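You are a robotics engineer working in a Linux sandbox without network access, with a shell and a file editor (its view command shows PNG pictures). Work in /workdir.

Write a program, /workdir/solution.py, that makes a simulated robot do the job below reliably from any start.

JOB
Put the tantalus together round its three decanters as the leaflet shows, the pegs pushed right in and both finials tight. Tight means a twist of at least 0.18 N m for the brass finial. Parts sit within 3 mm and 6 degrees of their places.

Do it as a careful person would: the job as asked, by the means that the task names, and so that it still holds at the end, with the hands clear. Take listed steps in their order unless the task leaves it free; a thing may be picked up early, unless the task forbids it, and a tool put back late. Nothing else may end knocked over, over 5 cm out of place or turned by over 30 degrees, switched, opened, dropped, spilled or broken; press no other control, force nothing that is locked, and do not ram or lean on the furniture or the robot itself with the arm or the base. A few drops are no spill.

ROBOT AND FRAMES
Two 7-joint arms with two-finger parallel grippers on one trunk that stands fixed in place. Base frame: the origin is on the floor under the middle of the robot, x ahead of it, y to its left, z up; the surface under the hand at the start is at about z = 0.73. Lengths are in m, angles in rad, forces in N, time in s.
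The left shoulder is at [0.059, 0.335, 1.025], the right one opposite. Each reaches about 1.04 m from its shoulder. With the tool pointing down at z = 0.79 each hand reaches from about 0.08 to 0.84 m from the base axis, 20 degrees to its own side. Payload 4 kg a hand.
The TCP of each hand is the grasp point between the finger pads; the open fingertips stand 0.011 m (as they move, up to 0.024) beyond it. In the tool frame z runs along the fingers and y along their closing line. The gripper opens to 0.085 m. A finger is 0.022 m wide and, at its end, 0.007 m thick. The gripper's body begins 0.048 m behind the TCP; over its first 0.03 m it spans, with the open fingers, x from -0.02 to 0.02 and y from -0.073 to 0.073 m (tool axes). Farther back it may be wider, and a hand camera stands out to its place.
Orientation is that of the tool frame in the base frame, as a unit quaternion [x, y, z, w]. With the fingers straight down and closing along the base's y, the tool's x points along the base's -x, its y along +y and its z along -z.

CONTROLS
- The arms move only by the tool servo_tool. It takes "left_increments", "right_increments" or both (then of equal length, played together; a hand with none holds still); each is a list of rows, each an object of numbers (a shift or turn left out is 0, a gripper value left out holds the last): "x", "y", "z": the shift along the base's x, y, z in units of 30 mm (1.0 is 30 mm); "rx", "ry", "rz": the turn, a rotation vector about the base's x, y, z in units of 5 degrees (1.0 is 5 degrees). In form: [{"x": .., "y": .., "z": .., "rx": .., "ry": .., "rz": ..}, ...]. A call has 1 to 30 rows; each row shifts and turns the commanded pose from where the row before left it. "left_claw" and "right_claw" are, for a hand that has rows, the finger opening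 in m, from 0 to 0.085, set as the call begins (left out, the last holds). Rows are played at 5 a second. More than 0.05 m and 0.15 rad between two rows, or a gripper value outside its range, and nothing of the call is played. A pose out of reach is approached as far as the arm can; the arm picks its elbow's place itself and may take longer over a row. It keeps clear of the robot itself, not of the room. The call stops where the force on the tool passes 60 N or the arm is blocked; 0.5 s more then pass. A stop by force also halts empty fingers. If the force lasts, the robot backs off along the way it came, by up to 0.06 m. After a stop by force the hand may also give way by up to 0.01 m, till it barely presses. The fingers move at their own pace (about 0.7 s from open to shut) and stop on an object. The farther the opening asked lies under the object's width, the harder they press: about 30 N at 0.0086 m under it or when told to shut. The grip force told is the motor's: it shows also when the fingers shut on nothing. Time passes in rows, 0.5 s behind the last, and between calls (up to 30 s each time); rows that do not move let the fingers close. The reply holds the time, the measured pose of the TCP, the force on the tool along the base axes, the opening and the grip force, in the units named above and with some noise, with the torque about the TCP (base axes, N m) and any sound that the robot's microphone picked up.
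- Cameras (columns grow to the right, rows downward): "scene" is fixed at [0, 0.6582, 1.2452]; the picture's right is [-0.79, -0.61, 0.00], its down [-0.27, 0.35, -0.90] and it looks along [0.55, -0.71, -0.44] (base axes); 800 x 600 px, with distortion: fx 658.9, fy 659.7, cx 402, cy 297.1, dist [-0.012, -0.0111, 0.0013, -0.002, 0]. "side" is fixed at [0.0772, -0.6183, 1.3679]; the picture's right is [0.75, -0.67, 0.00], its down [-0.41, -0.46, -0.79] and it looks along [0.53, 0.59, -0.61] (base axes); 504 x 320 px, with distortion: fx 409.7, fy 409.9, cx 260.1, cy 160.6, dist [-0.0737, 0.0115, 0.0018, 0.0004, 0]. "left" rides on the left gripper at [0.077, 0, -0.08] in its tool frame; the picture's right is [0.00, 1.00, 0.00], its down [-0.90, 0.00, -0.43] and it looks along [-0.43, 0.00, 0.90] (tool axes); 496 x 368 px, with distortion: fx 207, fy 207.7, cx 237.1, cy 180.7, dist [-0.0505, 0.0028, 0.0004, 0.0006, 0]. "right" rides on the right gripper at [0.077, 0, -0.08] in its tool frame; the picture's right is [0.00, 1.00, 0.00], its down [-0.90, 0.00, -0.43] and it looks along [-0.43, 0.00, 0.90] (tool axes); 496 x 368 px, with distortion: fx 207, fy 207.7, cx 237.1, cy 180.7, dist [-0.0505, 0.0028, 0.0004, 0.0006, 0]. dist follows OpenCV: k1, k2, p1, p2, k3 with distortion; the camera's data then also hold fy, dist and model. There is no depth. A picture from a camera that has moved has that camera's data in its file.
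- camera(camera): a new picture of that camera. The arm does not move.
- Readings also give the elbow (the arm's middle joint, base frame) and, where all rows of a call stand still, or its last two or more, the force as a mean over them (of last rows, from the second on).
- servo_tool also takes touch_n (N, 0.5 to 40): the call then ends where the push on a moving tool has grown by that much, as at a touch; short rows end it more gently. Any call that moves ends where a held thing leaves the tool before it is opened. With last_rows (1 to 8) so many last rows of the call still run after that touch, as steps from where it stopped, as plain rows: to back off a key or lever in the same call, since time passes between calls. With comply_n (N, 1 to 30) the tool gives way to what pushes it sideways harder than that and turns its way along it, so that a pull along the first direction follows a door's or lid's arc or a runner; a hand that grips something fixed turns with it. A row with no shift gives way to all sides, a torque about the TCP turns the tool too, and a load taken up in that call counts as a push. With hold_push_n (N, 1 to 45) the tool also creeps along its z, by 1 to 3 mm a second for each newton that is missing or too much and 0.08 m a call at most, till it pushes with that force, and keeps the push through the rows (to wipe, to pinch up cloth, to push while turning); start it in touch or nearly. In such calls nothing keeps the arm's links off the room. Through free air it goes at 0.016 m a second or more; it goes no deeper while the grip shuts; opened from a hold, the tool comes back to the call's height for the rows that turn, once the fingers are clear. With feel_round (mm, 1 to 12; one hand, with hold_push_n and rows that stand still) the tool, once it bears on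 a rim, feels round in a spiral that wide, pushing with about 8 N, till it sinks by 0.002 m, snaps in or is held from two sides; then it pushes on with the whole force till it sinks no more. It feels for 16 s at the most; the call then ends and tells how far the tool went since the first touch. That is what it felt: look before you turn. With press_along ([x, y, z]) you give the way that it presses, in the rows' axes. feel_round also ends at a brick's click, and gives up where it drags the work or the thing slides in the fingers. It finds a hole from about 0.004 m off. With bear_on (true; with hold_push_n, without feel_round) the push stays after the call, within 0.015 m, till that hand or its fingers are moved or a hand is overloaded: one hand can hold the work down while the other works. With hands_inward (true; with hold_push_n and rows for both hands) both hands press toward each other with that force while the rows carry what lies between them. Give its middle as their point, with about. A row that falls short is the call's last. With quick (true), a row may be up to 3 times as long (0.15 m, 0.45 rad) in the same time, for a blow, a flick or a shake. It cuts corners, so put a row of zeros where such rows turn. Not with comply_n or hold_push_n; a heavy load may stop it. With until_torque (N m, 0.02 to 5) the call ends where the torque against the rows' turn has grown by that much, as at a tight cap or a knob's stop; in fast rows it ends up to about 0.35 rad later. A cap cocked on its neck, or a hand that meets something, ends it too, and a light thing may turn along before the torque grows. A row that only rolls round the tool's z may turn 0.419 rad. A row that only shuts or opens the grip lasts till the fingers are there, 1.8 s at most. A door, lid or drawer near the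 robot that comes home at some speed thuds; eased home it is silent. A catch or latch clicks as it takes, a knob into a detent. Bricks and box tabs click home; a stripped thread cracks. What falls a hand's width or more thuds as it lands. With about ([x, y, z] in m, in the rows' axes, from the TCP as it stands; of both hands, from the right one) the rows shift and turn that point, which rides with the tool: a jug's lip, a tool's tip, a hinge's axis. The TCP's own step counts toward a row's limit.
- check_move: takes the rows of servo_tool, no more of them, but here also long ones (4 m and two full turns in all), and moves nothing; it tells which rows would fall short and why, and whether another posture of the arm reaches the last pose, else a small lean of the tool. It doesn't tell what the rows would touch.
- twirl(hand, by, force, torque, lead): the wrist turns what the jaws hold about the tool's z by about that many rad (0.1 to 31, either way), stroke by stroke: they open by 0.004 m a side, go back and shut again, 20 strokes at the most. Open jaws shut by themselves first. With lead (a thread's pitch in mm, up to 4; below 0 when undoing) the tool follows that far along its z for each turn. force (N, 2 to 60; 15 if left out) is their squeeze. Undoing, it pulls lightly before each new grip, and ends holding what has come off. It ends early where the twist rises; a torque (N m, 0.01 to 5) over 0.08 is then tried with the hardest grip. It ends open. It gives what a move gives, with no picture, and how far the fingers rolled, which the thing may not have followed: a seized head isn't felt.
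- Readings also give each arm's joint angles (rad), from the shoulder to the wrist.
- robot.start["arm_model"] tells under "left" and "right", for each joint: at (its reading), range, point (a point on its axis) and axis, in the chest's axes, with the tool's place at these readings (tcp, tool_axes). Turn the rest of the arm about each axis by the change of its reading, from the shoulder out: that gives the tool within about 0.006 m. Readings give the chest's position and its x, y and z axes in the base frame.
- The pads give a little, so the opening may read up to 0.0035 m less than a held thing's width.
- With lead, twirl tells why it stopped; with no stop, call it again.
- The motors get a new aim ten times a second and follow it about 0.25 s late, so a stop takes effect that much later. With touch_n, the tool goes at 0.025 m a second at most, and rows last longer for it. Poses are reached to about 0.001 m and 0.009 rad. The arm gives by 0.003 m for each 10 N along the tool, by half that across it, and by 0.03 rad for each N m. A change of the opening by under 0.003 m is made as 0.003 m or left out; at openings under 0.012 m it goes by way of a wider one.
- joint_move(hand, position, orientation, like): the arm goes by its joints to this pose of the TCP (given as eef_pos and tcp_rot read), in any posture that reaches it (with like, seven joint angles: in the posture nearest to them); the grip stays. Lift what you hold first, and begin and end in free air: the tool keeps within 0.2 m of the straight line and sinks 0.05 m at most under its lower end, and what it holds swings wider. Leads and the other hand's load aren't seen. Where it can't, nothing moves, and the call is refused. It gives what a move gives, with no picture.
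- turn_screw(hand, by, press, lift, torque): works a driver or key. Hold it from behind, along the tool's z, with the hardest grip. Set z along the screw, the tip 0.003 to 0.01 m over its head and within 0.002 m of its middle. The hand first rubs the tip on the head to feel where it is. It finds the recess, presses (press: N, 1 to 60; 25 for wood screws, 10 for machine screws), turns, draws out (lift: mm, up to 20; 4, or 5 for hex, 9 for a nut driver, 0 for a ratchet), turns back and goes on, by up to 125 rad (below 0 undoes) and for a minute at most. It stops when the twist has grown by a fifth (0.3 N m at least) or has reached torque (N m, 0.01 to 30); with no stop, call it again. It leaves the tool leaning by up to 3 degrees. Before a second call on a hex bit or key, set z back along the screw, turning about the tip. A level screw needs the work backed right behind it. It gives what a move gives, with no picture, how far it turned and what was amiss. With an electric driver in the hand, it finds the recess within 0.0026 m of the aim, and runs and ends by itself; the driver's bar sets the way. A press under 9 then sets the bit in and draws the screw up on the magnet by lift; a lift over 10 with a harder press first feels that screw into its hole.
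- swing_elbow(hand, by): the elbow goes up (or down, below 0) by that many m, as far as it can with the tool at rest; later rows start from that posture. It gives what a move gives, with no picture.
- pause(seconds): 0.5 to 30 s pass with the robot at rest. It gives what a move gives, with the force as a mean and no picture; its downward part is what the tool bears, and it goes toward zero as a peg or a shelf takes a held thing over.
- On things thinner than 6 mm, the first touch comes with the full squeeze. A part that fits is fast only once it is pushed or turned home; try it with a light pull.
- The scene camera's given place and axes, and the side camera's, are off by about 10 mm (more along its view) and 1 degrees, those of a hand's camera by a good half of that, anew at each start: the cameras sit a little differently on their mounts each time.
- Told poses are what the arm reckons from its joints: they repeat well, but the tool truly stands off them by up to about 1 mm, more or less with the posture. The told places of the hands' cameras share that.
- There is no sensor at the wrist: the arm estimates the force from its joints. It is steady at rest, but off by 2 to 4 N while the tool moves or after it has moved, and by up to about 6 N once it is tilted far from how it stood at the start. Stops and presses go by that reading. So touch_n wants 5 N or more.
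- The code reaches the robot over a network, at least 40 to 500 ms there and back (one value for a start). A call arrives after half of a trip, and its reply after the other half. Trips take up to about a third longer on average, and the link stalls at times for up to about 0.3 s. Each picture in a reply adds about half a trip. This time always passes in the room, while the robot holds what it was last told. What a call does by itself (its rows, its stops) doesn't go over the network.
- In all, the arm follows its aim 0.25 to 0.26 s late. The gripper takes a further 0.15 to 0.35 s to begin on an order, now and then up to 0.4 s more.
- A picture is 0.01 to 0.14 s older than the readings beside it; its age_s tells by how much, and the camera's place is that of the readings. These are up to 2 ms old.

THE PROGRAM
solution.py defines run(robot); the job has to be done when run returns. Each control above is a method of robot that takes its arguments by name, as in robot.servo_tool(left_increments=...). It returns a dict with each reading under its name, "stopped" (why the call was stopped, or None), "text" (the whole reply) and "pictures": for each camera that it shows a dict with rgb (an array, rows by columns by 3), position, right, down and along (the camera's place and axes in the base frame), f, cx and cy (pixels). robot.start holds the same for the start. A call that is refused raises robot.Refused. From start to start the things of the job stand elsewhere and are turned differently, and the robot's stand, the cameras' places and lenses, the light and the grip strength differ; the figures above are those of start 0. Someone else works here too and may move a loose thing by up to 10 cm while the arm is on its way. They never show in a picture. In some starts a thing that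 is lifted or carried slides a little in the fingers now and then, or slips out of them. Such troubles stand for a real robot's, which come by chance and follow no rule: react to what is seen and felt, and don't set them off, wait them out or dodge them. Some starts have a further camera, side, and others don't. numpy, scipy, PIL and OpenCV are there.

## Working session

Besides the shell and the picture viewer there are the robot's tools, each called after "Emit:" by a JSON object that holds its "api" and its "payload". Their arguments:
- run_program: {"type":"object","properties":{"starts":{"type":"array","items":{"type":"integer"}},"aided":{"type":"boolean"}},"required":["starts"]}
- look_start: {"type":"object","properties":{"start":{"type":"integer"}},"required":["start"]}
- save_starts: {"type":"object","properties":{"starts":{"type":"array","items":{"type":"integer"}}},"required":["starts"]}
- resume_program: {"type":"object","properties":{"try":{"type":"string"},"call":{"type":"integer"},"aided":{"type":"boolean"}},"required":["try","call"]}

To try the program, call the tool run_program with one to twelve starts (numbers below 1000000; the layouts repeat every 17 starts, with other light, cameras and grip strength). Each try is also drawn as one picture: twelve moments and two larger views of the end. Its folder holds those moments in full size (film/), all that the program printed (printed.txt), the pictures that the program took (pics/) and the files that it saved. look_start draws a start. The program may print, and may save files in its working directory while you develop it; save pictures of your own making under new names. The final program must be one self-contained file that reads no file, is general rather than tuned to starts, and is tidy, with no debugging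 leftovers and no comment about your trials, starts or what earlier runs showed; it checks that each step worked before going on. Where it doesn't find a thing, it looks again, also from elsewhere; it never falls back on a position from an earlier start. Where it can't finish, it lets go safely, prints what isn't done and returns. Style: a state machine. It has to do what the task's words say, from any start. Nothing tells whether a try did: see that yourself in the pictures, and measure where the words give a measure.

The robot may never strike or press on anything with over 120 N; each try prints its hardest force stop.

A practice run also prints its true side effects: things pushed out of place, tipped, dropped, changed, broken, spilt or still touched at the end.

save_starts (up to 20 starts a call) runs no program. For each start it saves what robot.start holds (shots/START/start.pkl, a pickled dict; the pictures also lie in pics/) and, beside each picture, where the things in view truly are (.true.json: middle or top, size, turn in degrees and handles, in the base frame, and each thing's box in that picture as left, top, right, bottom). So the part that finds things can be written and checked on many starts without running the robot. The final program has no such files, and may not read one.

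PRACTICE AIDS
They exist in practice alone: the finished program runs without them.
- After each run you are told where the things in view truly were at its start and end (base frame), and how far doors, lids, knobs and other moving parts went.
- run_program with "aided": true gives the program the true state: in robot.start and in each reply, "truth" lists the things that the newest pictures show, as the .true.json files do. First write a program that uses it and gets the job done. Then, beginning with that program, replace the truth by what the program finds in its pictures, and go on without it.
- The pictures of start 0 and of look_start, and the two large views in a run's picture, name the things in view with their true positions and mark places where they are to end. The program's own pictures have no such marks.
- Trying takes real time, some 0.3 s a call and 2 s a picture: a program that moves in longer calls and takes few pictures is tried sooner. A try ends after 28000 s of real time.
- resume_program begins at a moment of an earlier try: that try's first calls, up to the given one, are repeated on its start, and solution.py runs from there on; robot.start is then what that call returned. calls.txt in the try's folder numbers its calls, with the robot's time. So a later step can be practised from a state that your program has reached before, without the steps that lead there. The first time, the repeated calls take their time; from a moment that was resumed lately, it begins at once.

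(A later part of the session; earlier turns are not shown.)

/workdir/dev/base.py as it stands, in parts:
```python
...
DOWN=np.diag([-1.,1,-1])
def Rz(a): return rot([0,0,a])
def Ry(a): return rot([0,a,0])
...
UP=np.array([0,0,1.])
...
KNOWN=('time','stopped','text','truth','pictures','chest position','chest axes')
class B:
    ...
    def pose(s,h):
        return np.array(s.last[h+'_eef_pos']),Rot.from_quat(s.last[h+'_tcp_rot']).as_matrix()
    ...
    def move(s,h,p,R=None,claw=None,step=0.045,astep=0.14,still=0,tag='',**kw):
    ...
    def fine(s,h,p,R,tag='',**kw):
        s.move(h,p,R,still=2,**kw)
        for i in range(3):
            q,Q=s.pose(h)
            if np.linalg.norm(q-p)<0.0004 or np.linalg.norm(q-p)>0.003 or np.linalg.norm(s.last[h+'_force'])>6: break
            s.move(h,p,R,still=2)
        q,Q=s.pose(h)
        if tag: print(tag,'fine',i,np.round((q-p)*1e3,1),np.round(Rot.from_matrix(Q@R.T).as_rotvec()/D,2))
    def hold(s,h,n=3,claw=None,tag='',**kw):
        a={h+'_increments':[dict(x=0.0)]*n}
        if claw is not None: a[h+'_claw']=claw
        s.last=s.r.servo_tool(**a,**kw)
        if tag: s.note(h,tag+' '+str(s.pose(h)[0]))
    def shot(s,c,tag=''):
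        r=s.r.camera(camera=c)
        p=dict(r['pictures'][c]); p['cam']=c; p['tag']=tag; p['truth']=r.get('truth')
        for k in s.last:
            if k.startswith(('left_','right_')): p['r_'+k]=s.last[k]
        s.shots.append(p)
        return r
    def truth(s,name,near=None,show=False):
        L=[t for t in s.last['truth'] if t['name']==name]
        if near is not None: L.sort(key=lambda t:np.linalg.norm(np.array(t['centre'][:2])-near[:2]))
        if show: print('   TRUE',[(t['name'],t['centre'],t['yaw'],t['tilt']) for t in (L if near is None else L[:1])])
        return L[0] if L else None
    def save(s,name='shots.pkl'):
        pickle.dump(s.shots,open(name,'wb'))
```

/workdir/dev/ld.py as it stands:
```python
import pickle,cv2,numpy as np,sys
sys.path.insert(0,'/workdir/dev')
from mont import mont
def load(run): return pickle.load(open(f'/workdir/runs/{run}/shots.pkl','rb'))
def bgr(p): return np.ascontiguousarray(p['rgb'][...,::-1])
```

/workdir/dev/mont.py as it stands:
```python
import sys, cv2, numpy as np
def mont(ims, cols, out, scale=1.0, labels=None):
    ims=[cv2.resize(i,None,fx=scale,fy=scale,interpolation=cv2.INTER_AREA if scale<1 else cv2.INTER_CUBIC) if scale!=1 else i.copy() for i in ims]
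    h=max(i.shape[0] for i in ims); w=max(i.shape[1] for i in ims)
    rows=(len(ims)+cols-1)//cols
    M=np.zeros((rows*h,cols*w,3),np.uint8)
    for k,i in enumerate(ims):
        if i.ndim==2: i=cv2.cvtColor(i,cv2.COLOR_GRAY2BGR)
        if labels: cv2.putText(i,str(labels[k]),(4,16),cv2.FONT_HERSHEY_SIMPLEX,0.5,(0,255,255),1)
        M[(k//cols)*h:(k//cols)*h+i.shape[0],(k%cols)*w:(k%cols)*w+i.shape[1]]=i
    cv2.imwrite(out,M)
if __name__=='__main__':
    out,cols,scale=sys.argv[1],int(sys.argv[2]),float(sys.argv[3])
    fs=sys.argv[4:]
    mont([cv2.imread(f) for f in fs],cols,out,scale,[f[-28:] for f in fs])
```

Emit:
{"api": "resume_program", "payload": {"try": "runs/008_start0", "call": 195, "aided": true}}

```text
start 0: the program ran to its end; ended at 337 s after 47 calls; force stops 0; side effects: tan plinth is still touched; tan peg is still touched; picture: runs/009_start0/film.png
truly, at the start (base frame, m): tantalus plinth middle [0.528, -0.004, 0.747], turned -93.0 degrees; green decanter middle [0.776, 0.291, 0.797], turned 141.0 degrees; green stopper middle [0.478, 0.292, 0.756], turned -23.0 degrees; red decanter middle [0.447, 0.221, 0.797], turned 5.0 degrees; red stopper middle [0.435, 0.129, 0.756], turned 125.0 degrees; blue decanter middle [0.587, 0.226, 0.797], turned 90.0 degrees; blue stopper middle [0.38, 0.078, 0.756], turned 15.0 degrees; locking bar middle [0.679, -0.031, 0.759], turned -90.0 degrees; end post middle [0.481, -0.217, 0.753], turned 81.0 degrees; brass peg middle [0.385, 0.018, 0.746], turned 90.0 degrees; end post middle [0.597, -0.295, 0.753], turned 86.0 degrees; brass peg middle [0.385, -0.038, 0.746], turned 90.0 degrees; brass finial middle [0.336, -0.087, 0.743], turned -168.0 degrees; brass finial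 middle [0.397, -0.115, 0.743], turned -85.0 degrees
truly, at the end (base frame, m): tantalus plinth middle [0.555, -0.061, 0.747], turned -94.0 degrees; green decanter middle [0.776, 0.291, 0.797], turned 141.0 degrees; green stopper middle [0.478, 0.292, 0.756], turned -23.0 degrees; red decanter middle [0.447, 0.221, 0.797], turned 5.0 degrees; red stopper middle [0.33, -0.219, 0.756], turned 124.0 degrees; blue decanter middle [0.587, 0.226, 0.797], turned 90.0 degrees; blue stopper middle [0.587, 0.136, 0.743], turned -134.0 degrees; locking bar middle [0.598, -0.43, 0.759], turned -90.0 degrees; end post middle [0.565, 0.067, 0.843], turned 86.0 degrees; brass peg middle [0.536, 0.069, 0.75], turned 88.0 degrees; end post middle [0.547, -0.189, 0.843], turned 86.0 degrees; brass peg middle [0.522, -0.187, 0.749], turned 85.0 degrees; brass finial middle [0.38, -0.3, 0.743], turned -167.0 degrees; brass finial middle [0.45, -0.3, 0.743], turned -84.0 degrees; tantalus leaflet middle [0.816, 0.007, 0.863], turned -89.0 degrees
stop fine 2 [ 0.3 -0.2 -0. ] [-0.2  -0.07 -0.03]
grasp fine 2 [ 0.4  1.1 -0.2] [0.09 0.19 0.13]
at fine 2 [ 0.  -0.1  0.1] [-0.21  0.   -0.04]
   REL brass peg [-129.4  -93.1   20. ] 90.0 90 [ 0.548 -0.058]
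in0.01 err [-3.4  0.2 -0.3] [-0.15  0.47 -0.38] l t 324.6 F [-6.1, -0.6, 1.2] M [0.01, 0.06, -0.08] w 0.0151 29.8  
   R [4.7, 0.9, 0.2]   REL brass peg [-127.7  -86.9   19. ] 89.0 89 [ 0.551 -0.059]
in0.03 err [-3.7 -0.3 -1.9] [0.58 0.58 0.1 ] l t 327.5 F [-13.5, 1.6, 0.0] M [-0.03, -0.22, -0.12] w 0.0151 29.7  
   R [10.9, -1.3, 0.4]   REL brass peg [-126.1  -75.9   19. ] 90.0 91 [ 0.554 -0.06 ]
in0.05 err [-0.8  0.4 -1.5] [ 0.04  0.23 -0.11] l t 330.4 F [-12.5, 1.9, 0.5] M [-0.07, 0.35, -0.19] w 0.0156 29.8  
   R [13.6, -1.5, 0.4]   REL brass peg [-126.6  -55.5   19. ] 89.0 90 [ 0.555 -0.06 ]
in0.068 err [-0.3  0.6 -0.8] [-0.19 -0.23 -0.15] l t 333.1 F [-14.3, 3.1, -2.1] M [-0.16, 0.11, -0.24] w 0.0156 29.5  
   R [12.9, -2.1, 0.3]   REL brass peg [-127.8  -37.5   19. ] 88.0 90 [ 0.555 -0.06 ]
in0.074 err [-0.4  0.1 -0.6] [ 0.06  0.36 -0.23] l t 335.0 F [-14.6, 3.2, -1.2] M [-0.03, 0.17, -0.24] w 0.0156 30.1  
   R [12.7, -2.2, 0.3]   REL brass peg [-127.1  -31.7   19. ] 88.0 89 [ 0.555 -0.06 ]
in0.078 err [-0.5 -0.   0. ] [0.25 0.36 0.04] l t 336.7 F [-15.0, 2.7, -2.7] M [-0.1, 0.2, -0.28] w 0.0156 29.1  
   R [14.0, -2.3, 0.3]   REL brass peg [-128.4  -28.    20. ] 88.0 89 [ 0.555 -0.061]
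```

```bash
cd /workdir && python3 -c "
import sys; sys.path.insert(0,'dev')
from ld import *
S=load('009_start0')
for s in S: print(s['tag'],s['r_right_eef_pos'],s['r_right_tcp_rot'],s['r_right_moment'],s['r_left_eef_pos'])
mont([bgr(s)[130:368,110:370] for s in S[2:11]],5,'view/a.png',1.3,[s['tag'] for s in S[2:11]])
cv2.imwrite('view/b.png',cv2.resize(bgr(S[-1])[150:450,250:650],None,fx=2.5,fy=2.5,interpolation=cv2.INTER_CUBIC))
"
```

```text
pre [0.61, 0.0568, 0.7568] [0.954, -0.001, 0.001, -0.299] [0.14, 0.05, 0.2] [0.3351, 0.0181, 0.9615]
pre [0.61, 0.057, 0.7569] [0.954, -0.001, 0.001, -0.299] [0.08, 0.15, -0.03] [0.3359, 0.0184, 0.8193]
shut [0.61, 0.0571, 0.757] [0.954, -0.001, 0.001, -0.299] [0.07, 0.16, -0.05] [0.3358, 0.0184, 0.7603]
above [0.6101, 0.057, 0.7572] [0.954, 0.0, 0.002, -0.299] [-0.19, -0.1, 0.01] [0.4033, 0.0703, 0.8238]
at [0.61, 0.0571, 0.757] [0.954, -0.001, 0.001, -0.299] [-0.16, -0.15, 0.03] [0.4036, 0.0706, 0.7641]
in [0.6137, 0.0559, 0.7576] [0.953, 0.001, 0.002, -0.303] [0.08, 0.06, 0.24] [0.4162, 0.0709, 0.7637]
in [0.6195, 0.0526, 0.758] [0.953, 0.0, 0.005, -0.304] [0.24, 0.12, 0.32] [0.4359, 0.0703, 0.7621]
in [0.6213, 0.0519, 0.7579] [0.953, -0.002, 0.008, -0.303] [0.36, 0.08, 0.23] [0.4588, 0.071, 0.7625]
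in [0.6213, 0.0518, 0.7579] [0.953, -0.002, 0.008, -0.303] [0.47, -0.11, 0.24] [0.4773, 0.0711, 0.7632]
in [0.6217, 0.0514, 0.7579] [0.953, -0.003, 0.008, -0.303] [0.17, -0.2, 0.23] [0.4832, 0.0706, 0.7634]
in [0.6228, 0.0508, 0.7582] [0.953, -0.003, 0.009, -0.303] [0.04, -0.21, 0.36] [0.4871, 0.0705, 0.764]
 [0.6228, 0.0508, 0.7582] [0.953, -0.003, 0.009, -0.303] [0.04, -0.21, 0.36] [0.4871, 0.0705, 0.764]
```

View /workdir/view/a.png

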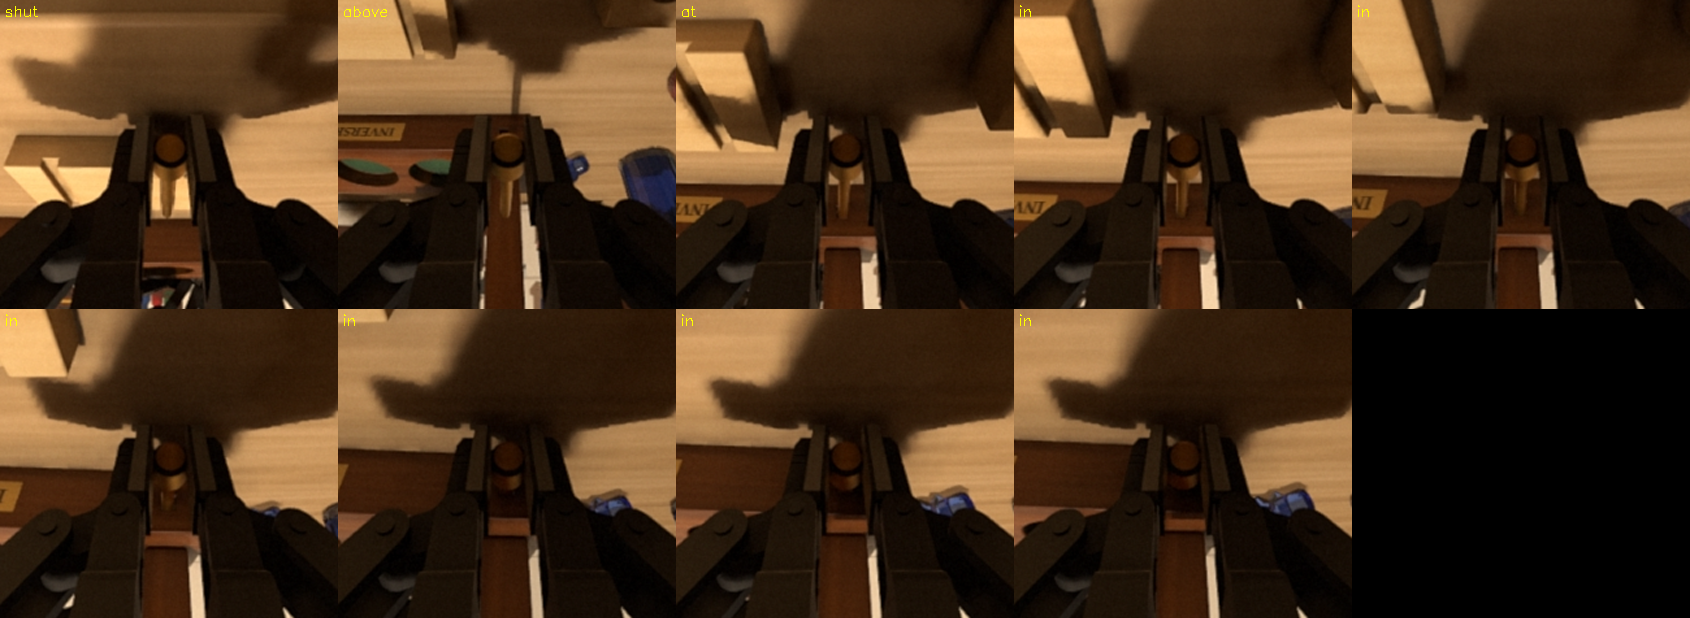

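View /workdir/view/b.png

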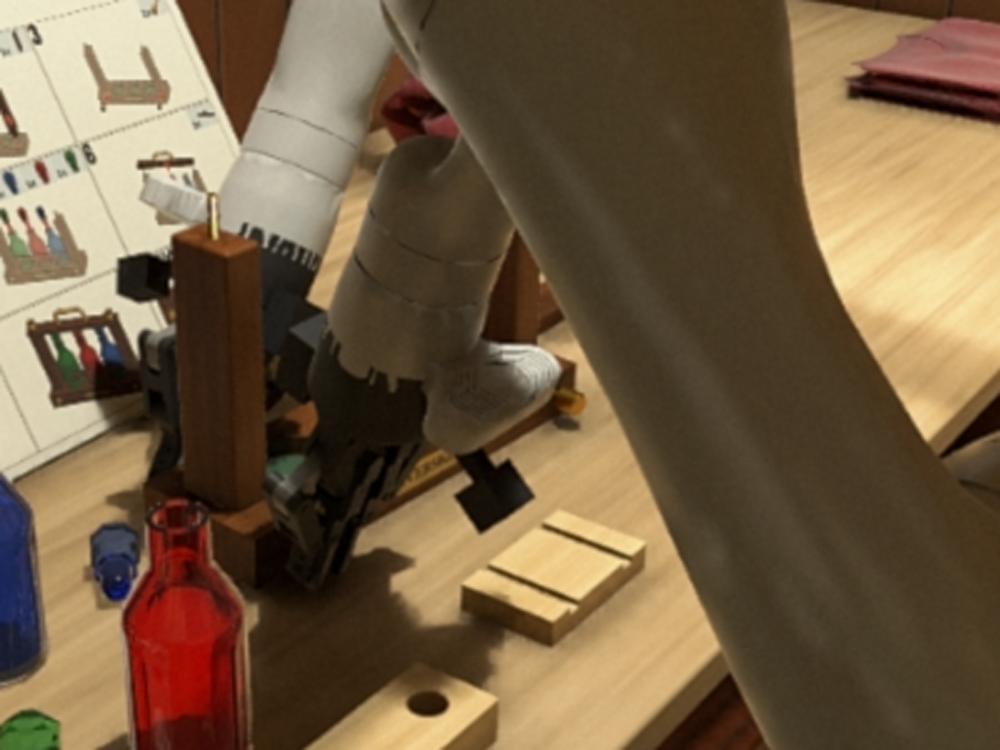

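```bash
cd /workdir
cat >> dev/base.py <<'E'
    def both(s,T,n=3,still=2,**kw):
        a={}
        for h,(p,R) in T.items():
            p0,R0=s.pose(h); d=(np.array(p)-p0)/n/0.03; r=Rot.from_matrix(R@R0.T).as_rotvec()/n/(5*D)
            a[h+'_increments']=[dict(zip(('x','y','z','rx','ry','rz'),map(float,np.r_[d,r])))]*n+[dict(x=0.0)]*still
        s.last=s.r.servo_tool(**a,**kw)
        ex={k:v for k,v in s.last.items() if k not in KNOWN and not k.startswith(('left_','right_'))}
        print(*[f"{h[0]} e{np.round((s.pose(h)[0]-T[h][0])*1e3,1)} F{s.last[h+'_force']}" for h in T],s.last['stopped'] or '',ex or '',end='')
E
cat > dev/x9.py <<'E'
def run(robot):
    b=B(robot)
    try: go(b)
    finally: b.save()
def plinth(b):
    P=[t for t in b.last['truth'] if t['name']=='end post']; P.sort(key=lambda t:-t['centre'][1])
    t=b.truth('tantalus plinth',None,False); d=np.array(P[1]['centre'])-P[0]['centre']
    yaw=0.5*(np.arctan2(d[1],d[0])+t['yaw']*D)
    return np.r_[t['centre'][:2],0.73],Rz(yaw)
def rel(b,name,near):
    PL,RP=plinth(b); t=b.truth(name,near); print(' REL',np.round(RP.T@(t['centre']-PL)*1e3,1),t['yaw'],t['tilt'],PL[:2])
def go(b):
    pl,Rl=b.pose('left'); pr,Rr=b.pose('right'); Rl=Ry(-20*D)@DOWN; pr=np.array([0.610,0.057,0.757]); pl[1]=0.0706
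    e=np.array([1.,0,0]); pl=pl-e*0.0128
    for d in (0,0,0.003,0.006,0.009,0.012,0.015,0.018):
        b.both({'left':(pl+e*d,Rl),'right':(pr,Rr)}); rel(b,'brass peg',pl)
        if b.last['left_force'][0]<-32: break
    b.shot('left')
    for i in range(3):
        f=-b.last['left_force'][0]
        if f<3: break
        b.both({'left':(b.pose('left')[0]-e*f*0.0005,Rl),'right':(b.pose('right')[0]+e*f*0.0008,Rr)}); rel(b,'brass peg',pl)
    b.shot('left')
    h='left'; b.hold(h,4,claw=0.03); p,R=b.pose(h); b.move(h,p-e*0.025,R); b.shot(h); b.move(h,p-e*0.025+UP*0.25,R); rel(b,'brass peg',pl)
    h='right'; p,R=b.pose(h); b.move(h,p+e*0.02,R); b.move(h,p+e*0.02+UP*0.23,R); b.move(h,[0.6,-0.2,1.0],Rz(-100*D)@DOWN); b.move(h,[0.45,-0.35,1.0],DOWN); rel(b,'brass peg',pl)
E
cat dev/base.py dev/x9.py > solution.py; tail -3 runs/009_start0/calls.txt
```

```text
240 336.7 s servo_tool
241 336.8 s camera
242 336.9 s camera
```

Emit:
{"api": "resume_program", "payload": {"try": "runs/009_start0", "call": 240, "aided": true}}

```text
start 0: the program ran to its end; ended at 368 s after 20 calls; force stops 0; side effects: none; picture: runs/010_start0/film.png
truly, at the start (base frame, m): tantalus plinth middle [0.528, -0.004, 0.747], turned -93.0 degrees; green decanter middle [0.776, 0.291, 0.797], turned 141.0 degrees; green stopper middle [0.478, 0.292, 0.756], turned -23.0 degrees; red decanter middle [0.447, 0.221, 0.797], turned 5.0 degrees; red stopper middle [0.435, 0.129, 0.756], turned 125.0 degrees; blue decanter middle [0.587, 0.226, 0.797], turned 90.0 degrees; blue stopper middle [0.38, 0.078, 0.756], turned 15.0 degrees; locking bar middle [0.679, -0.031, 0.759], turned -90.0 degrees; end post middle [0.481, -0.217, 0.753], turned 81.0 degrees;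 brass peg middle [0.385, 0.018, 0.746], turned 90.0 degrees; end post middle [0.597, -0.295, 0.753], turned 86.0 degrees; brass peg middle [0.385, -0.038, 0.746], turned 90.0 degrees; brass finial middle [0.336, -0.087, 0.743], turned -168.0 degrees; brass finial middle [0.397, -0.115, 0.743], turned -85.0 degrees
truly, at the end (base frame, m): tantalus plinth middle [0.556, -0.066, 0.747], turned -90.0 degrees; green decanter middle [0.776, 0.291, 0.797], turned 141.0 degrees; green stopper middle [0.478, 0.292, 0.756], turned -23.0 degrees; red decanter middle [0.447, 0.221, 0.797], turned 5.0 degrees; red stopper middle [0.33, -0.219, 0.756], turned 124.0 degrees; blue decanter middle [0.587, 0.226, 0.797], turned 90.0 degrees; blue stopper middle [0.587, 0.136, 0.743], turned -134.0 degrees; locking bar middle [0.598, -0.43, 0.759], turned -90.0 degrees; end post middle [0.556, 0.062, 0.842], turned 90.0 degrees; brass peg middle [0.532, 0.061, 0.749], turned 91.0 degrees; end post middle [0.556, -0.194, 0.842], turned 90.0 degrees; brass peg middle [0.531, -0.194, 0.749], turned 89.0 degrees; brass finial middle [0.38, -0.3, 0.743], turned -167.0 degrees; brass finial middle [0.45, -0.3, 0.743], turned -84.0 degrees; tantalus leaflet middle [0.816, 0.007, 0.863], turned -89.0 degrees
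]} REL [-128.1  -27.8   19. ] 90.0 89 [ 0.546 -0.057]
l e[-2.2  1.4 -0.4] F[-15.3, 8.4, -4.1] r e[ 0.4 -0.6  1.4] F[13.3, -6.3, 3.2]  {"left joints allow a turn about the tool's z of": [1.745, -6.283], "right joints allow a turn about the tool's z of": [3.491, -4.189]} REL [-128.1  -27.5   19. ] 90.0 89 [ 0.546 -0.057]
l e[-1.7  1.4 -0.4] F[-21.8, 9.7, -2.6] r e[ 0.8 -0.5  1.1] F[14.2, -7.3, 4.3]  {"left joints allow a turn about the tool's z of": [1.745, -6.283], "right joints allow a turn about the tool's z of": [3.491, -4.189]} REL [-128.2  -23.8   19. ] 89.0 89 [ 0.546 -0.057]
l e[-0.4  1.3 -0.6] F[-22.5, 13.0, -0.3] r e[ 3.  -1.1  0.7] F[17.2, -7.4, 4.0]  {"left joints allow a turn about the tool's z of": [1.745, -6.283], "right joints allow a turn about the tool's z of": [3.491, -4.189]} REL [-127.9  -24.4   19. ] 89.0 89 [ 0.548 -0.058]
l e[-1.2  1.2 -0.3] F[-25.2, 13.9, -0.5] r e[ 3.1 -1.1  0.5] F[20.0, -9.1, 4.9]  {"left joints allow a turn about the tool's z of": [1.745, -6.283], "right joints allow a turn about the tool's z of": [3.491, -4.189]} REL [-127.9  -24.4   19. ] 89.0 89 [ 0.548 -0.058]
l e[-2.   0.5 -0.3] F[-28.8, 16.1, 1.1] r e[ 3.2 -1.6  0.6] F[24.4, -9.8, 3.8]  {"left joints allow a turn about the tool's z of": [1.745, -6.283], "right joints allow a turn about the tool's z of": [3.491, -4.189]} REL [-128.   -24.1   19. ] 89.0 89 [ 0.548 -0.059]
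l e[-4.5  0.2 -0.1] F[-33.7, 16.2, 2.3] r e[ 4.  -2.1  0.7] F[28.8, -11.2, 4.9]  {"left joints allow a turn about the tool's z of": [1.745, -6.283], "right joints allow a turn about the tool's z of": [3.491, -4.189]} REL [-127.9  -24.4   19. ] 89.0 89 [ 0.548 -0.059]
l e[16.8 -6.2  1.6] F[-5.1, 3.9, -6.5] r e[-24.2  12.5  -5.1] F[2.5, -4.4, 5.5]  {"left joints allow a turn about the tool's z of": [1.92, -6.283], "right joints allow a turn about the tool's z of": [3.316, -4.014]} REL [-127.   -23.8   21. ] 91.0 89 [ 0.555 -0.062]
l e[ 3.5 -3.1  3.9] F[-0.7, 2.9, -4.8] r e[-2.6  2.1  0. ] F[-0.9, -2.9, 6.5]  {"left joints allow a turn about the tool's z of": [1.745, -6.283], "right joints allow a turn about the tool's z of": [3.316, -4.014]} REL [-127.   -24.8   24. ] 90.0 88 [ 0.556 -0.066]
 REL [-127.  -24.   19.] 91.0 89 [ 0.556 -0.066]
 err [-2.4  2.  -0.1] [0.   0.18 0.18] r t 358.9 F [-3.5, -2.0, 6.1] M [0.42, 0.01, 0.03] w 0.0 21.6  
 err [ 2.1 -1.9 -4.6] [-0.11 -0.07 -0.14] r t 361.5 F [-2.6, 0.9, 1.0] M [0.05, -0.19, -0.09] w 0.0 22.3  
 REL [-127.  -24.   19.] 91.0 89 [ 0.556 -0.066]
```

```bash
cd /workdir && sed -i "s/ex={k:v for k,v in s.last.items() if k not in KNOWN and not k.startswith(('left_','right_'))}/ex={k:v for k,v in s.last.items() if k not in KNOWN and not k.startswith(('left_','right_')) and 'joints allow' not in k}/" dev/base.py && python3 -c "
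import sys; sys.path.insert(0,'dev')
from ld import *
S=load('010_start0')
im=cv2.imread('runs/010_start0/film/'+sorted(__import__('os').listdir('runs/010_start0/film'))[-1]); print(im.shape)
g=lambda i:((i/255.)**0.6*255).astype(np.uint8)
mont([g(cv2.resize(bgr(S[-1])[180:330,160:320],None,fx=4,fy=4,interpolation=cv2.INTER_CUBIC)),g(cv2.resize(im[270:420,370:550],None,fx=4,fy=4,interpolation=cv2.INTER_CUBIC))],2,'view/a.png')
"
```

```text
(400, 640, 3)
```

View /workdir/view/a.png

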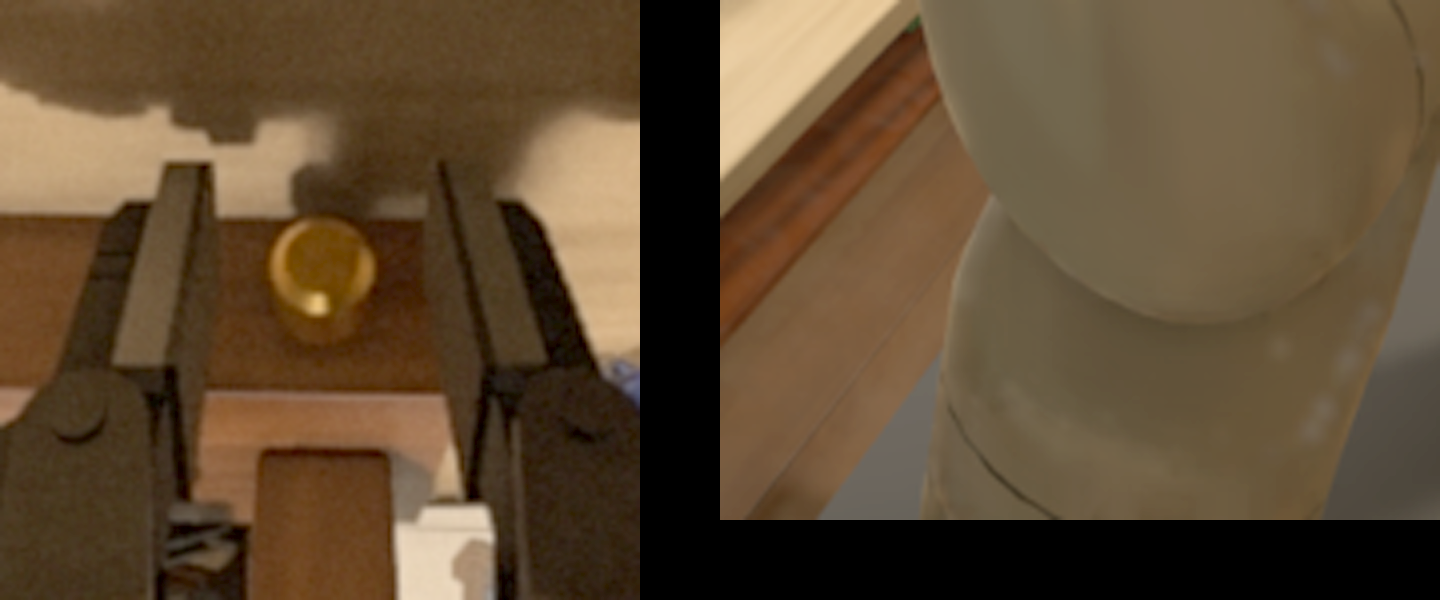

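```bash
cd /workdir
cat > dev/x10.py <<'E'
def run(robot):
    b=B(robot)
    try: go(b)
    finally: b.save()
def plinth(b):
    P=[t for t in b.last['truth'] if t['name']=='end post']; P.sort(key=lambda t:-t['centre'][1])
    t=b.truth('tantalus plinth',None,False); d=np.array(P[1]['centre'])-P[0]['centre']
    yaw=0.5*(np.arctan2(d[1],d[0])+t['yaw']*D)
    return np.r_[t['centre'][:2],0.73],Rz(yaw)
def rel(b,name,near=None):
    PL,RP=plinth(b); t=b.truth(name,near); print(' REL',name,np.round(RP.T@(t['centre']-PL)*1e3,1),t['yaw'],t['tilt'],PL[:2])
def mv(b,*a,**k):
    b.move(*a,**k)
    if b.last['stopped']: raise SystemExit
def go(b):
    h='left'; R=Rz(90*D)@DOWN
    mv(b,h,[0.5,0.135,1.0],R,claw=0.0); mv(b,h,[0.5,0.135,0.84],R); b.shot(h,'gap'); mv(b,h,[0.5,0.135,1.0],R)
    c=np.array(b.truth('red decanter')['centre']); g=np.r_[c[:2],0.867]
    mv(b,h,g+UP*0.12,R,claw=0.05); b.shot(h,'dec'); mv(b,h,g+UP*0.04,R); b.shot(h,'dec'); b.fine(h,g,R); b.shot(h,'dec0'); b.hold(h,5,claw=0.0,tag='shut'); b.shot(h,'dec in')
    mv(b,h,g+UP*0.05,R,still=3,tag='up'); b.shot(h,'dec in'); b.truth('red decanter',None,True)
    PL,RP=plinth(b); t=PL+RP@[-0.072,0,0.157]
    mv(b,h,[0.44,t[1],0.917],R); b.shot(h,'dec in'); mv(b,h,t+UP*0.03,R); b.fine(h,t+UP*0.022,R); b.shot(h,'dec over'); rel(b,'red decanter')
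    b.move(h,t-UP*0.004,R,touch_n=7,step=0.003,tag='seat'); rel(b,'red decanter'); b.hold(h,4,claw=0.045); b.shot(h,'dec seated'); mv(b,h,t+UP*0.11,R); b.shot(h,'dec seated'); rel(b,'red decanter')
    c=np.array(b.truth('green stopper')['centre']); g=np.r_[c[:2],0.778]; R=Rz(180*D)@DOWN
    mv(b,h,g+UP*0.22,R,claw=0.05); b.shot(h,'st'); mv(b,h,g+UP*0.05,R); b.shot(h,'st'); b.fine(h,g,R); b.hold(h,5,claw=0.0,tag='shut'); b.shot(h,'st in')
    mv(b,h,g+UP*0.25,R); R=Rz(90*D)@DOWN
    c=np.array(b.truth('red decanter')['centre']); t=np.r_[c[:2],0.778+0.155-0.016]
    mv(b,h,[0.46,t[1],1.028],R); mv(b,h,t+UP*0.05,R); b.fine(h,t+UP*0.022,R); b.shot(h,'st over'); rel(b,'green stopper')
    b.move(h,t-UP*0.006,R,touch_n=8,step=0.003,tag='seat'); rel(b,'green stopper'); b.hold(h,4,claw=0.045); b.shot(h,'st seated'); mv(b,h,t+UP*0.09,R); b.shot(h,'st seated'); rel(b,'green stopper')
    mv(b,h,[0.4,0.35,1.03],DOWN)
    h='right'; R=Rz(-90*D)@DOWN; c=np.array(b.truth('locking bar',None,True)['centre']); g=np.r_[c[:2],0.79]
    mv(b,h,g+UP*0.2,R,claw=0.04); b.shot(h,'bar'); mv(b,h,g+UP*0.06,R); b.shot(h,'bar'); b.fine(h,g,R); b.hold(h,5,claw=0.0); b.shot(h,'bar in')
    mv(b,h,g+UP*0.235,R); PL,RP=plinth(b); t=PL+UP*(0.197+0.06)
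    mv(b,h,t+UP*0.038,R); b.fine(h,t+UP*0.028,R); b.shot(h,'bar over'); b.shot('scene'); rel(b,'locking bar')
    b.move(h,t-UP*0.004,R,touch_n=7,step=0.003,tag='seat'); rel(b,'locking bar'); b.shot(h,'bar seated')
E
cat dev/base.py dev/x10.py > solution.py; tail -1 runs/010_start0/calls.txt
```

```text
260 368.2 s servo_tool
```

Emit:
{"api": "resume_program", "payload": {"try": "runs/010_start0", "call": 260, "aided": true}}

```text
start 0: the program ran to its end; ended at 452 s after 71 calls; force stops 0; side effects: tan bar is still touched; picture: runs/011_start0/film.png
truly, at the start (base frame, m): tantalus plinth middle [0.528, -0.004, 0.747], turned -93.0 degrees; green decanter middle [0.776, 0.291, 0.797], turned 141.0 degrees; green stopper middle [0.478, 0.292, 0.756], turned -23.0 degrees; red decanter middle [0.447, 0.221, 0.797], turned 5.0 degrees; red stopper middle [0.435, 0.129, 0.756], turned 125.0 degrees; blue decanter middle [0.587, 0.226, 0.797], turned 90.0 degrees; blue stopper middle [0.38, 0.078, 0.756], turned 15.0 degrees; locking bar middle [0.679, -0.031, 0.759], turned -90.0 degrees; end post middle [0.481, -0.217, 0.753], turned 81.0 degrees; brass peg middle [0.385, 0.018, 0.746], turned 90.0 degrees; end post middle [0.597, -0.295, 0.753], turned 86.0 degrees; brass peg middle [0.385, -0.038, 0.746], turned 90.0 degrees; brass finial middle [0.336, -0.087, 0.743], turned -168.0 degrees; brass finial middle [0.397, -0.115, 0.743], turned -85.0 degrees
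truly, at the end (base frame, m): tantalus plinth middle [0.556, -0.066, 0.747], turned -90.0 degrees; green decanter middle [0.776, 0.291, 0.797], turned 141.0 degrees; green stopper middle [0.557, 0.007, 0.906], turned -112.0 degrees; red decanter middle [0.556, 0.006, 0.817], turned 5.0 degrees; red stopper middle [0.33, -0.219, 0.756], turned 124.0 degrees; blue decanter middle [0.587, 0.226, 0.797], turned 90.0 degrees; blue stopper middle [0.587, 0.136, 0.743], turned -134.0 degrees; locking bar middle [0.557, -0.066, 0.959], turned -90.0 degrees; end post middle [0.556, 0.062, 0.843], turned 90.0 degrees; brass peg middle [0.532, 0.061, 0.749], turned 91.0 degrees; end post middle [0.556, -0.194, 0.843], turned 90.0 degrees; brass peg middle [0.531, -0.194, 0.749], turned 89.0 degrees; brass finial middle [0.38, -0.3, 0.743], turned -167.0 degrees; brass finial middle [0.45, -0.3, 0.743], turned -84.0 degrees; tantalus leaflet middle [0.816, 0.007, 0.863], turned -89.0 degrees
shut [0.4473 0.2211 0.8669] l t 383.5 F [0.9, 1.0, -0.2] M [-0.16, 0.06, -0.11] w 0.0288 29.4  
up err [-0.6 -0.2  1. ] [0.16 0.32 0.08] l t 385.2 F [-0.8, 1.5, -3.0] M [-0.28, -0.14, -0.03] w 0.0288 30.0  
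   TRUE [('red decanter', [0.446, 0.221, 0.848], 5.0, 0)]
 REL red decanter [-72.   0. 109.] 5.0 0 [ 0.556 -0.066]
seat err [0.5 0.1 4.1] [-0.32  0.16 -0.08] l t 395.8 F [0.2, 0.1, -1.2] M [-0.06, -0.11, 0.01] w 0.0288 30.4 stopped in row 9 (left hand): the force on the tool changed by as much 
 REL red decanter [-72.   0.  88.] 5.0 0 [ 0.556 -0.066]
 REL red decanter [-72.   0.  87.] 5.0 0 [ 0.556 -0.066]
shut [0.4782 0.2923 0.7775] l t 411.3 F [0.7, 1.2, 1.2] M [-0.19, -0.03, -0.01] w 0.0276 29.7  
 REL green stopper [-72.   0. 188.] -113.0 0 [ 0.556 -0.066]
seat err [ 0.8 -0.6 16.4] [ 0.16 -0.    0.  ] l t 424.3 F [-0.2, 0.7, 0.1] M [-0.17, -0.24, -0.05] w 0.0276 30.4 stopped in row 7 (left hand): the force on the tool changed by as much 
 REL green stopper [-72.   1. 176.] -113.0 0 [ 0.556 -0.066]
 REL green stopper [-72.   1. 176.] -113.0 1 [ 0.556 -0.066]
   TRUE [('locking bar', [0.598, -0.43, 0.759], -90.0, 0)]
 REL locking bar [  1.  -0. 255.] -90.0 0 [ 0.556 -0.066]
seat err [ 0.7 -0.8  5.8] [ 0.41 -0.08 -0.16] r t 451.4 F [-0.7, -0.3, -1.6] M [0.16, 0.12, -0.02] w 0.0115 29.7 stopped in row 11 (right hand): the force on the tool changed by as mu 
 REL locking bar [  0.   1. 228.] -90.0 2 [ 0.556 -0.066]
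```

```bash
cd /workdir && python3 -c "
import sys; sys.path.insert(0,'dev')
from ld import *
S=load('011_start0')
print([(i,s['tag']) for i,s in enumerate(S)])
I=[0,1,2,4,7,9,11,12,13,15,17,18,19,21]
mont([bgr(S[i]) for i in I[:12]],4,'view/a.png',0.9,[str(i)+S[i]['tag'] for i in I])
mont([bgr(S[19]),bgr(S[21]),cv2.resize(bgr(S[20])[130:400,270:540],None,fx=2.5,fy=2.5,interpolation=cv2.INTER_CUBIC)],3,'view/b.png')
"
```

```text
[(0, 'gap'), (1, 'dec'), (2, 'dec'), (3, 'dec0'), (4, 'dec in'), (5, 'dec in'), (6, 'dec in'), (7, 'dec over'), (8, 'dec seated'), (9, 'dec seated'), (10, 'st'), (11, 'st'), (12, 'st in'), (13, 'st over'), (14, 'st seated'), (15, 'st seated'), (16, 'bar'), (17, 'bar'), (18, 'bar in'), (19, 'bar over'), (20, ''), (21, 'bar seated')]
```

View /workdir/view/a.png

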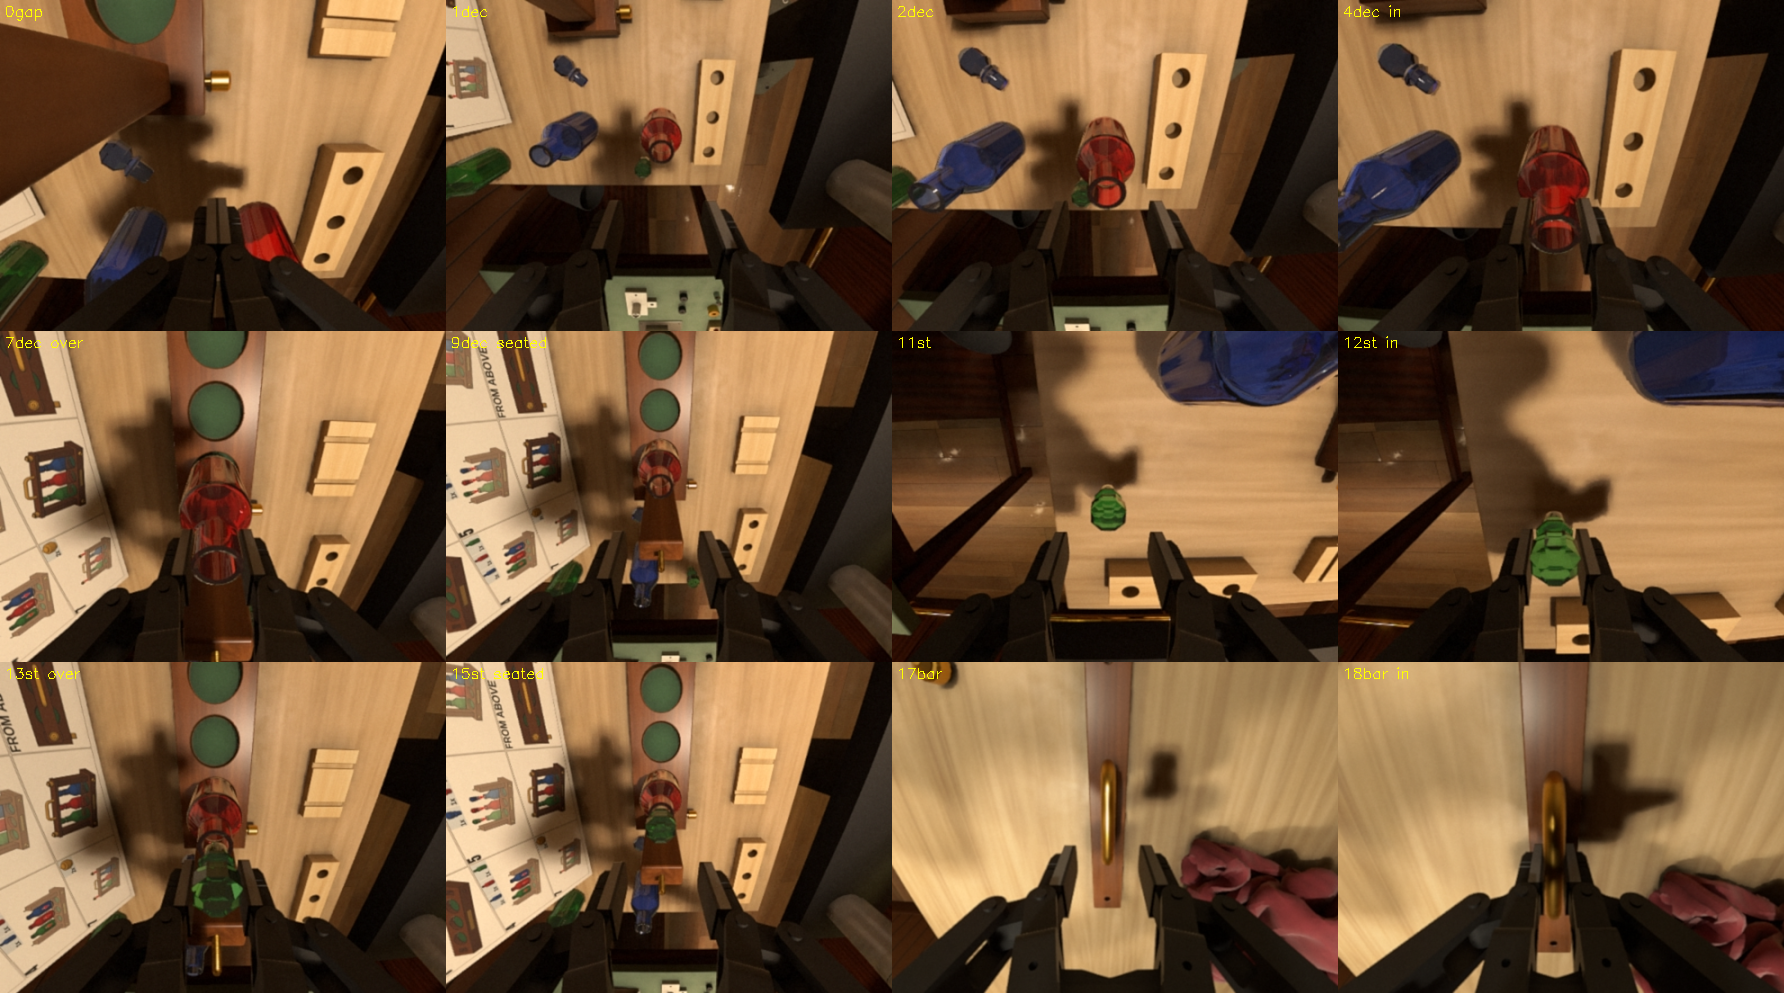

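View /workdir/view/b.png

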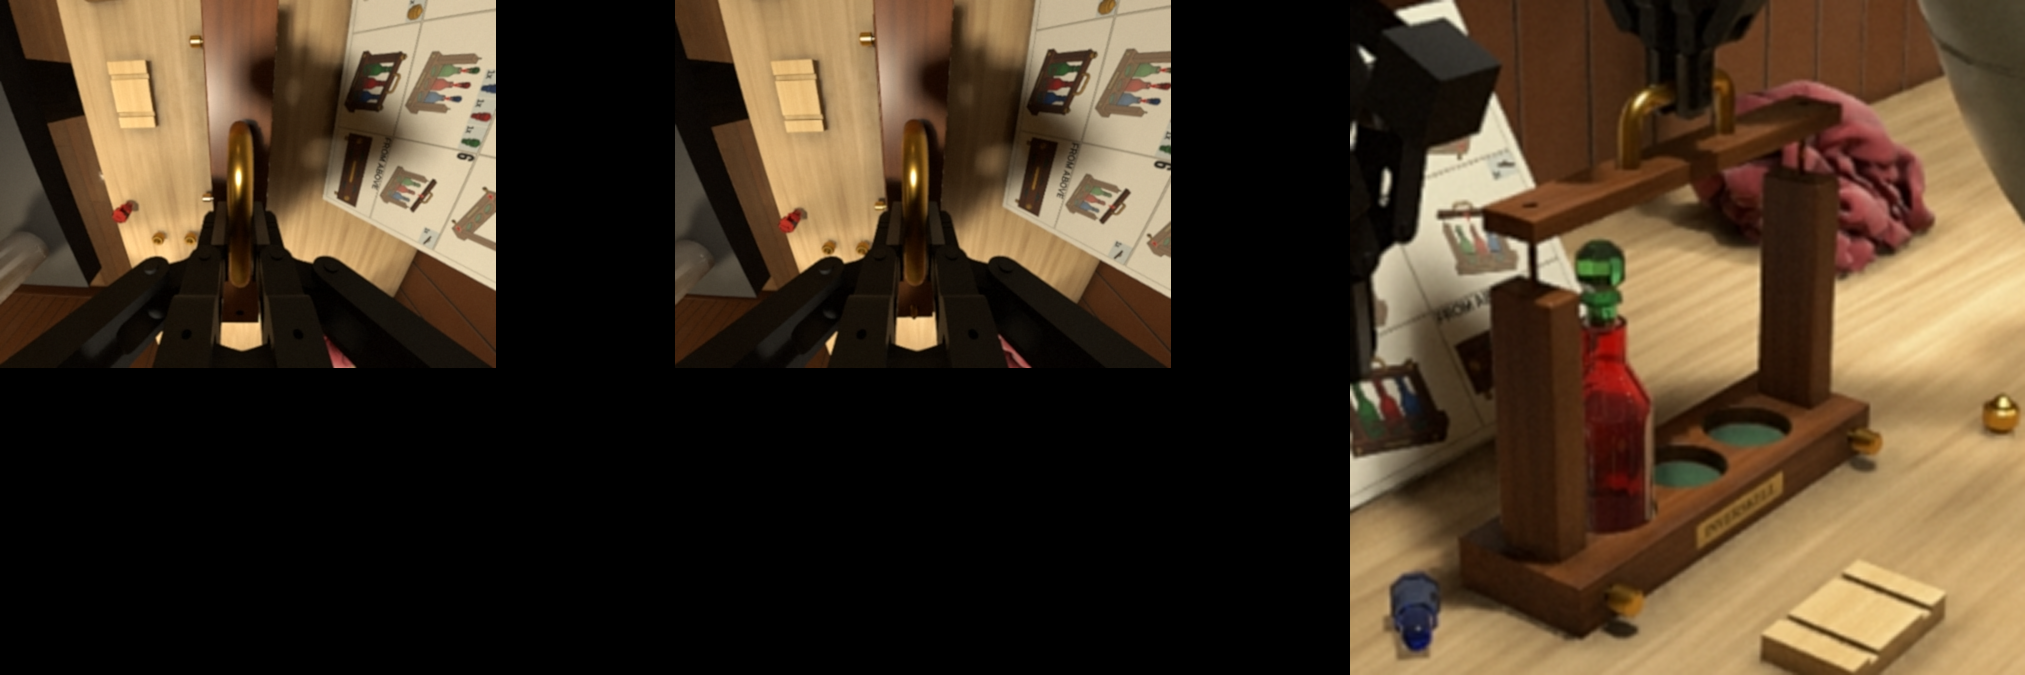

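```bash
cd /workdir && python3 -c "
import sys; sys.path.insert(0,'dev')
from ld import *
from geo import *
S=load('010_start0')
for s in S: print(s['r_left_force'],s['r_left_moment'],s['r_right_force'],s['r_right_moment'])
S=load('011_start0')
z=lambda i,a,b,c,d,k:cv2.resize(bgr(S[i])[a:b,c:d],None,fx=k,fy=k,interpolation=cv2.INTER_CUBIC)
mont([z(0,50,130,190,280,7),z(7,0,110,0,130,5),z(19,110,230,320,440,5)],3,'view/a.png')
"; ls view | head -80
```

```text
[-33.7, 16.2, 2.3] [0.23, 0.49, -0.13] [28.8, -11.2, 4.9] [-0.06, 0.13, 1.21]
[-0.7, 2.9, -4.8] [0.03, 0.04, 0.16] [-0.9, -2.9, 6.5] [0.3, 0.17, 0.21]
[-0.9, -0.3, -0.1] [0.13, -0.1, -0.03] [-0.7, -2.6, 6.1] [0.31, 0.12, 0.18]
a.png
b.png
```

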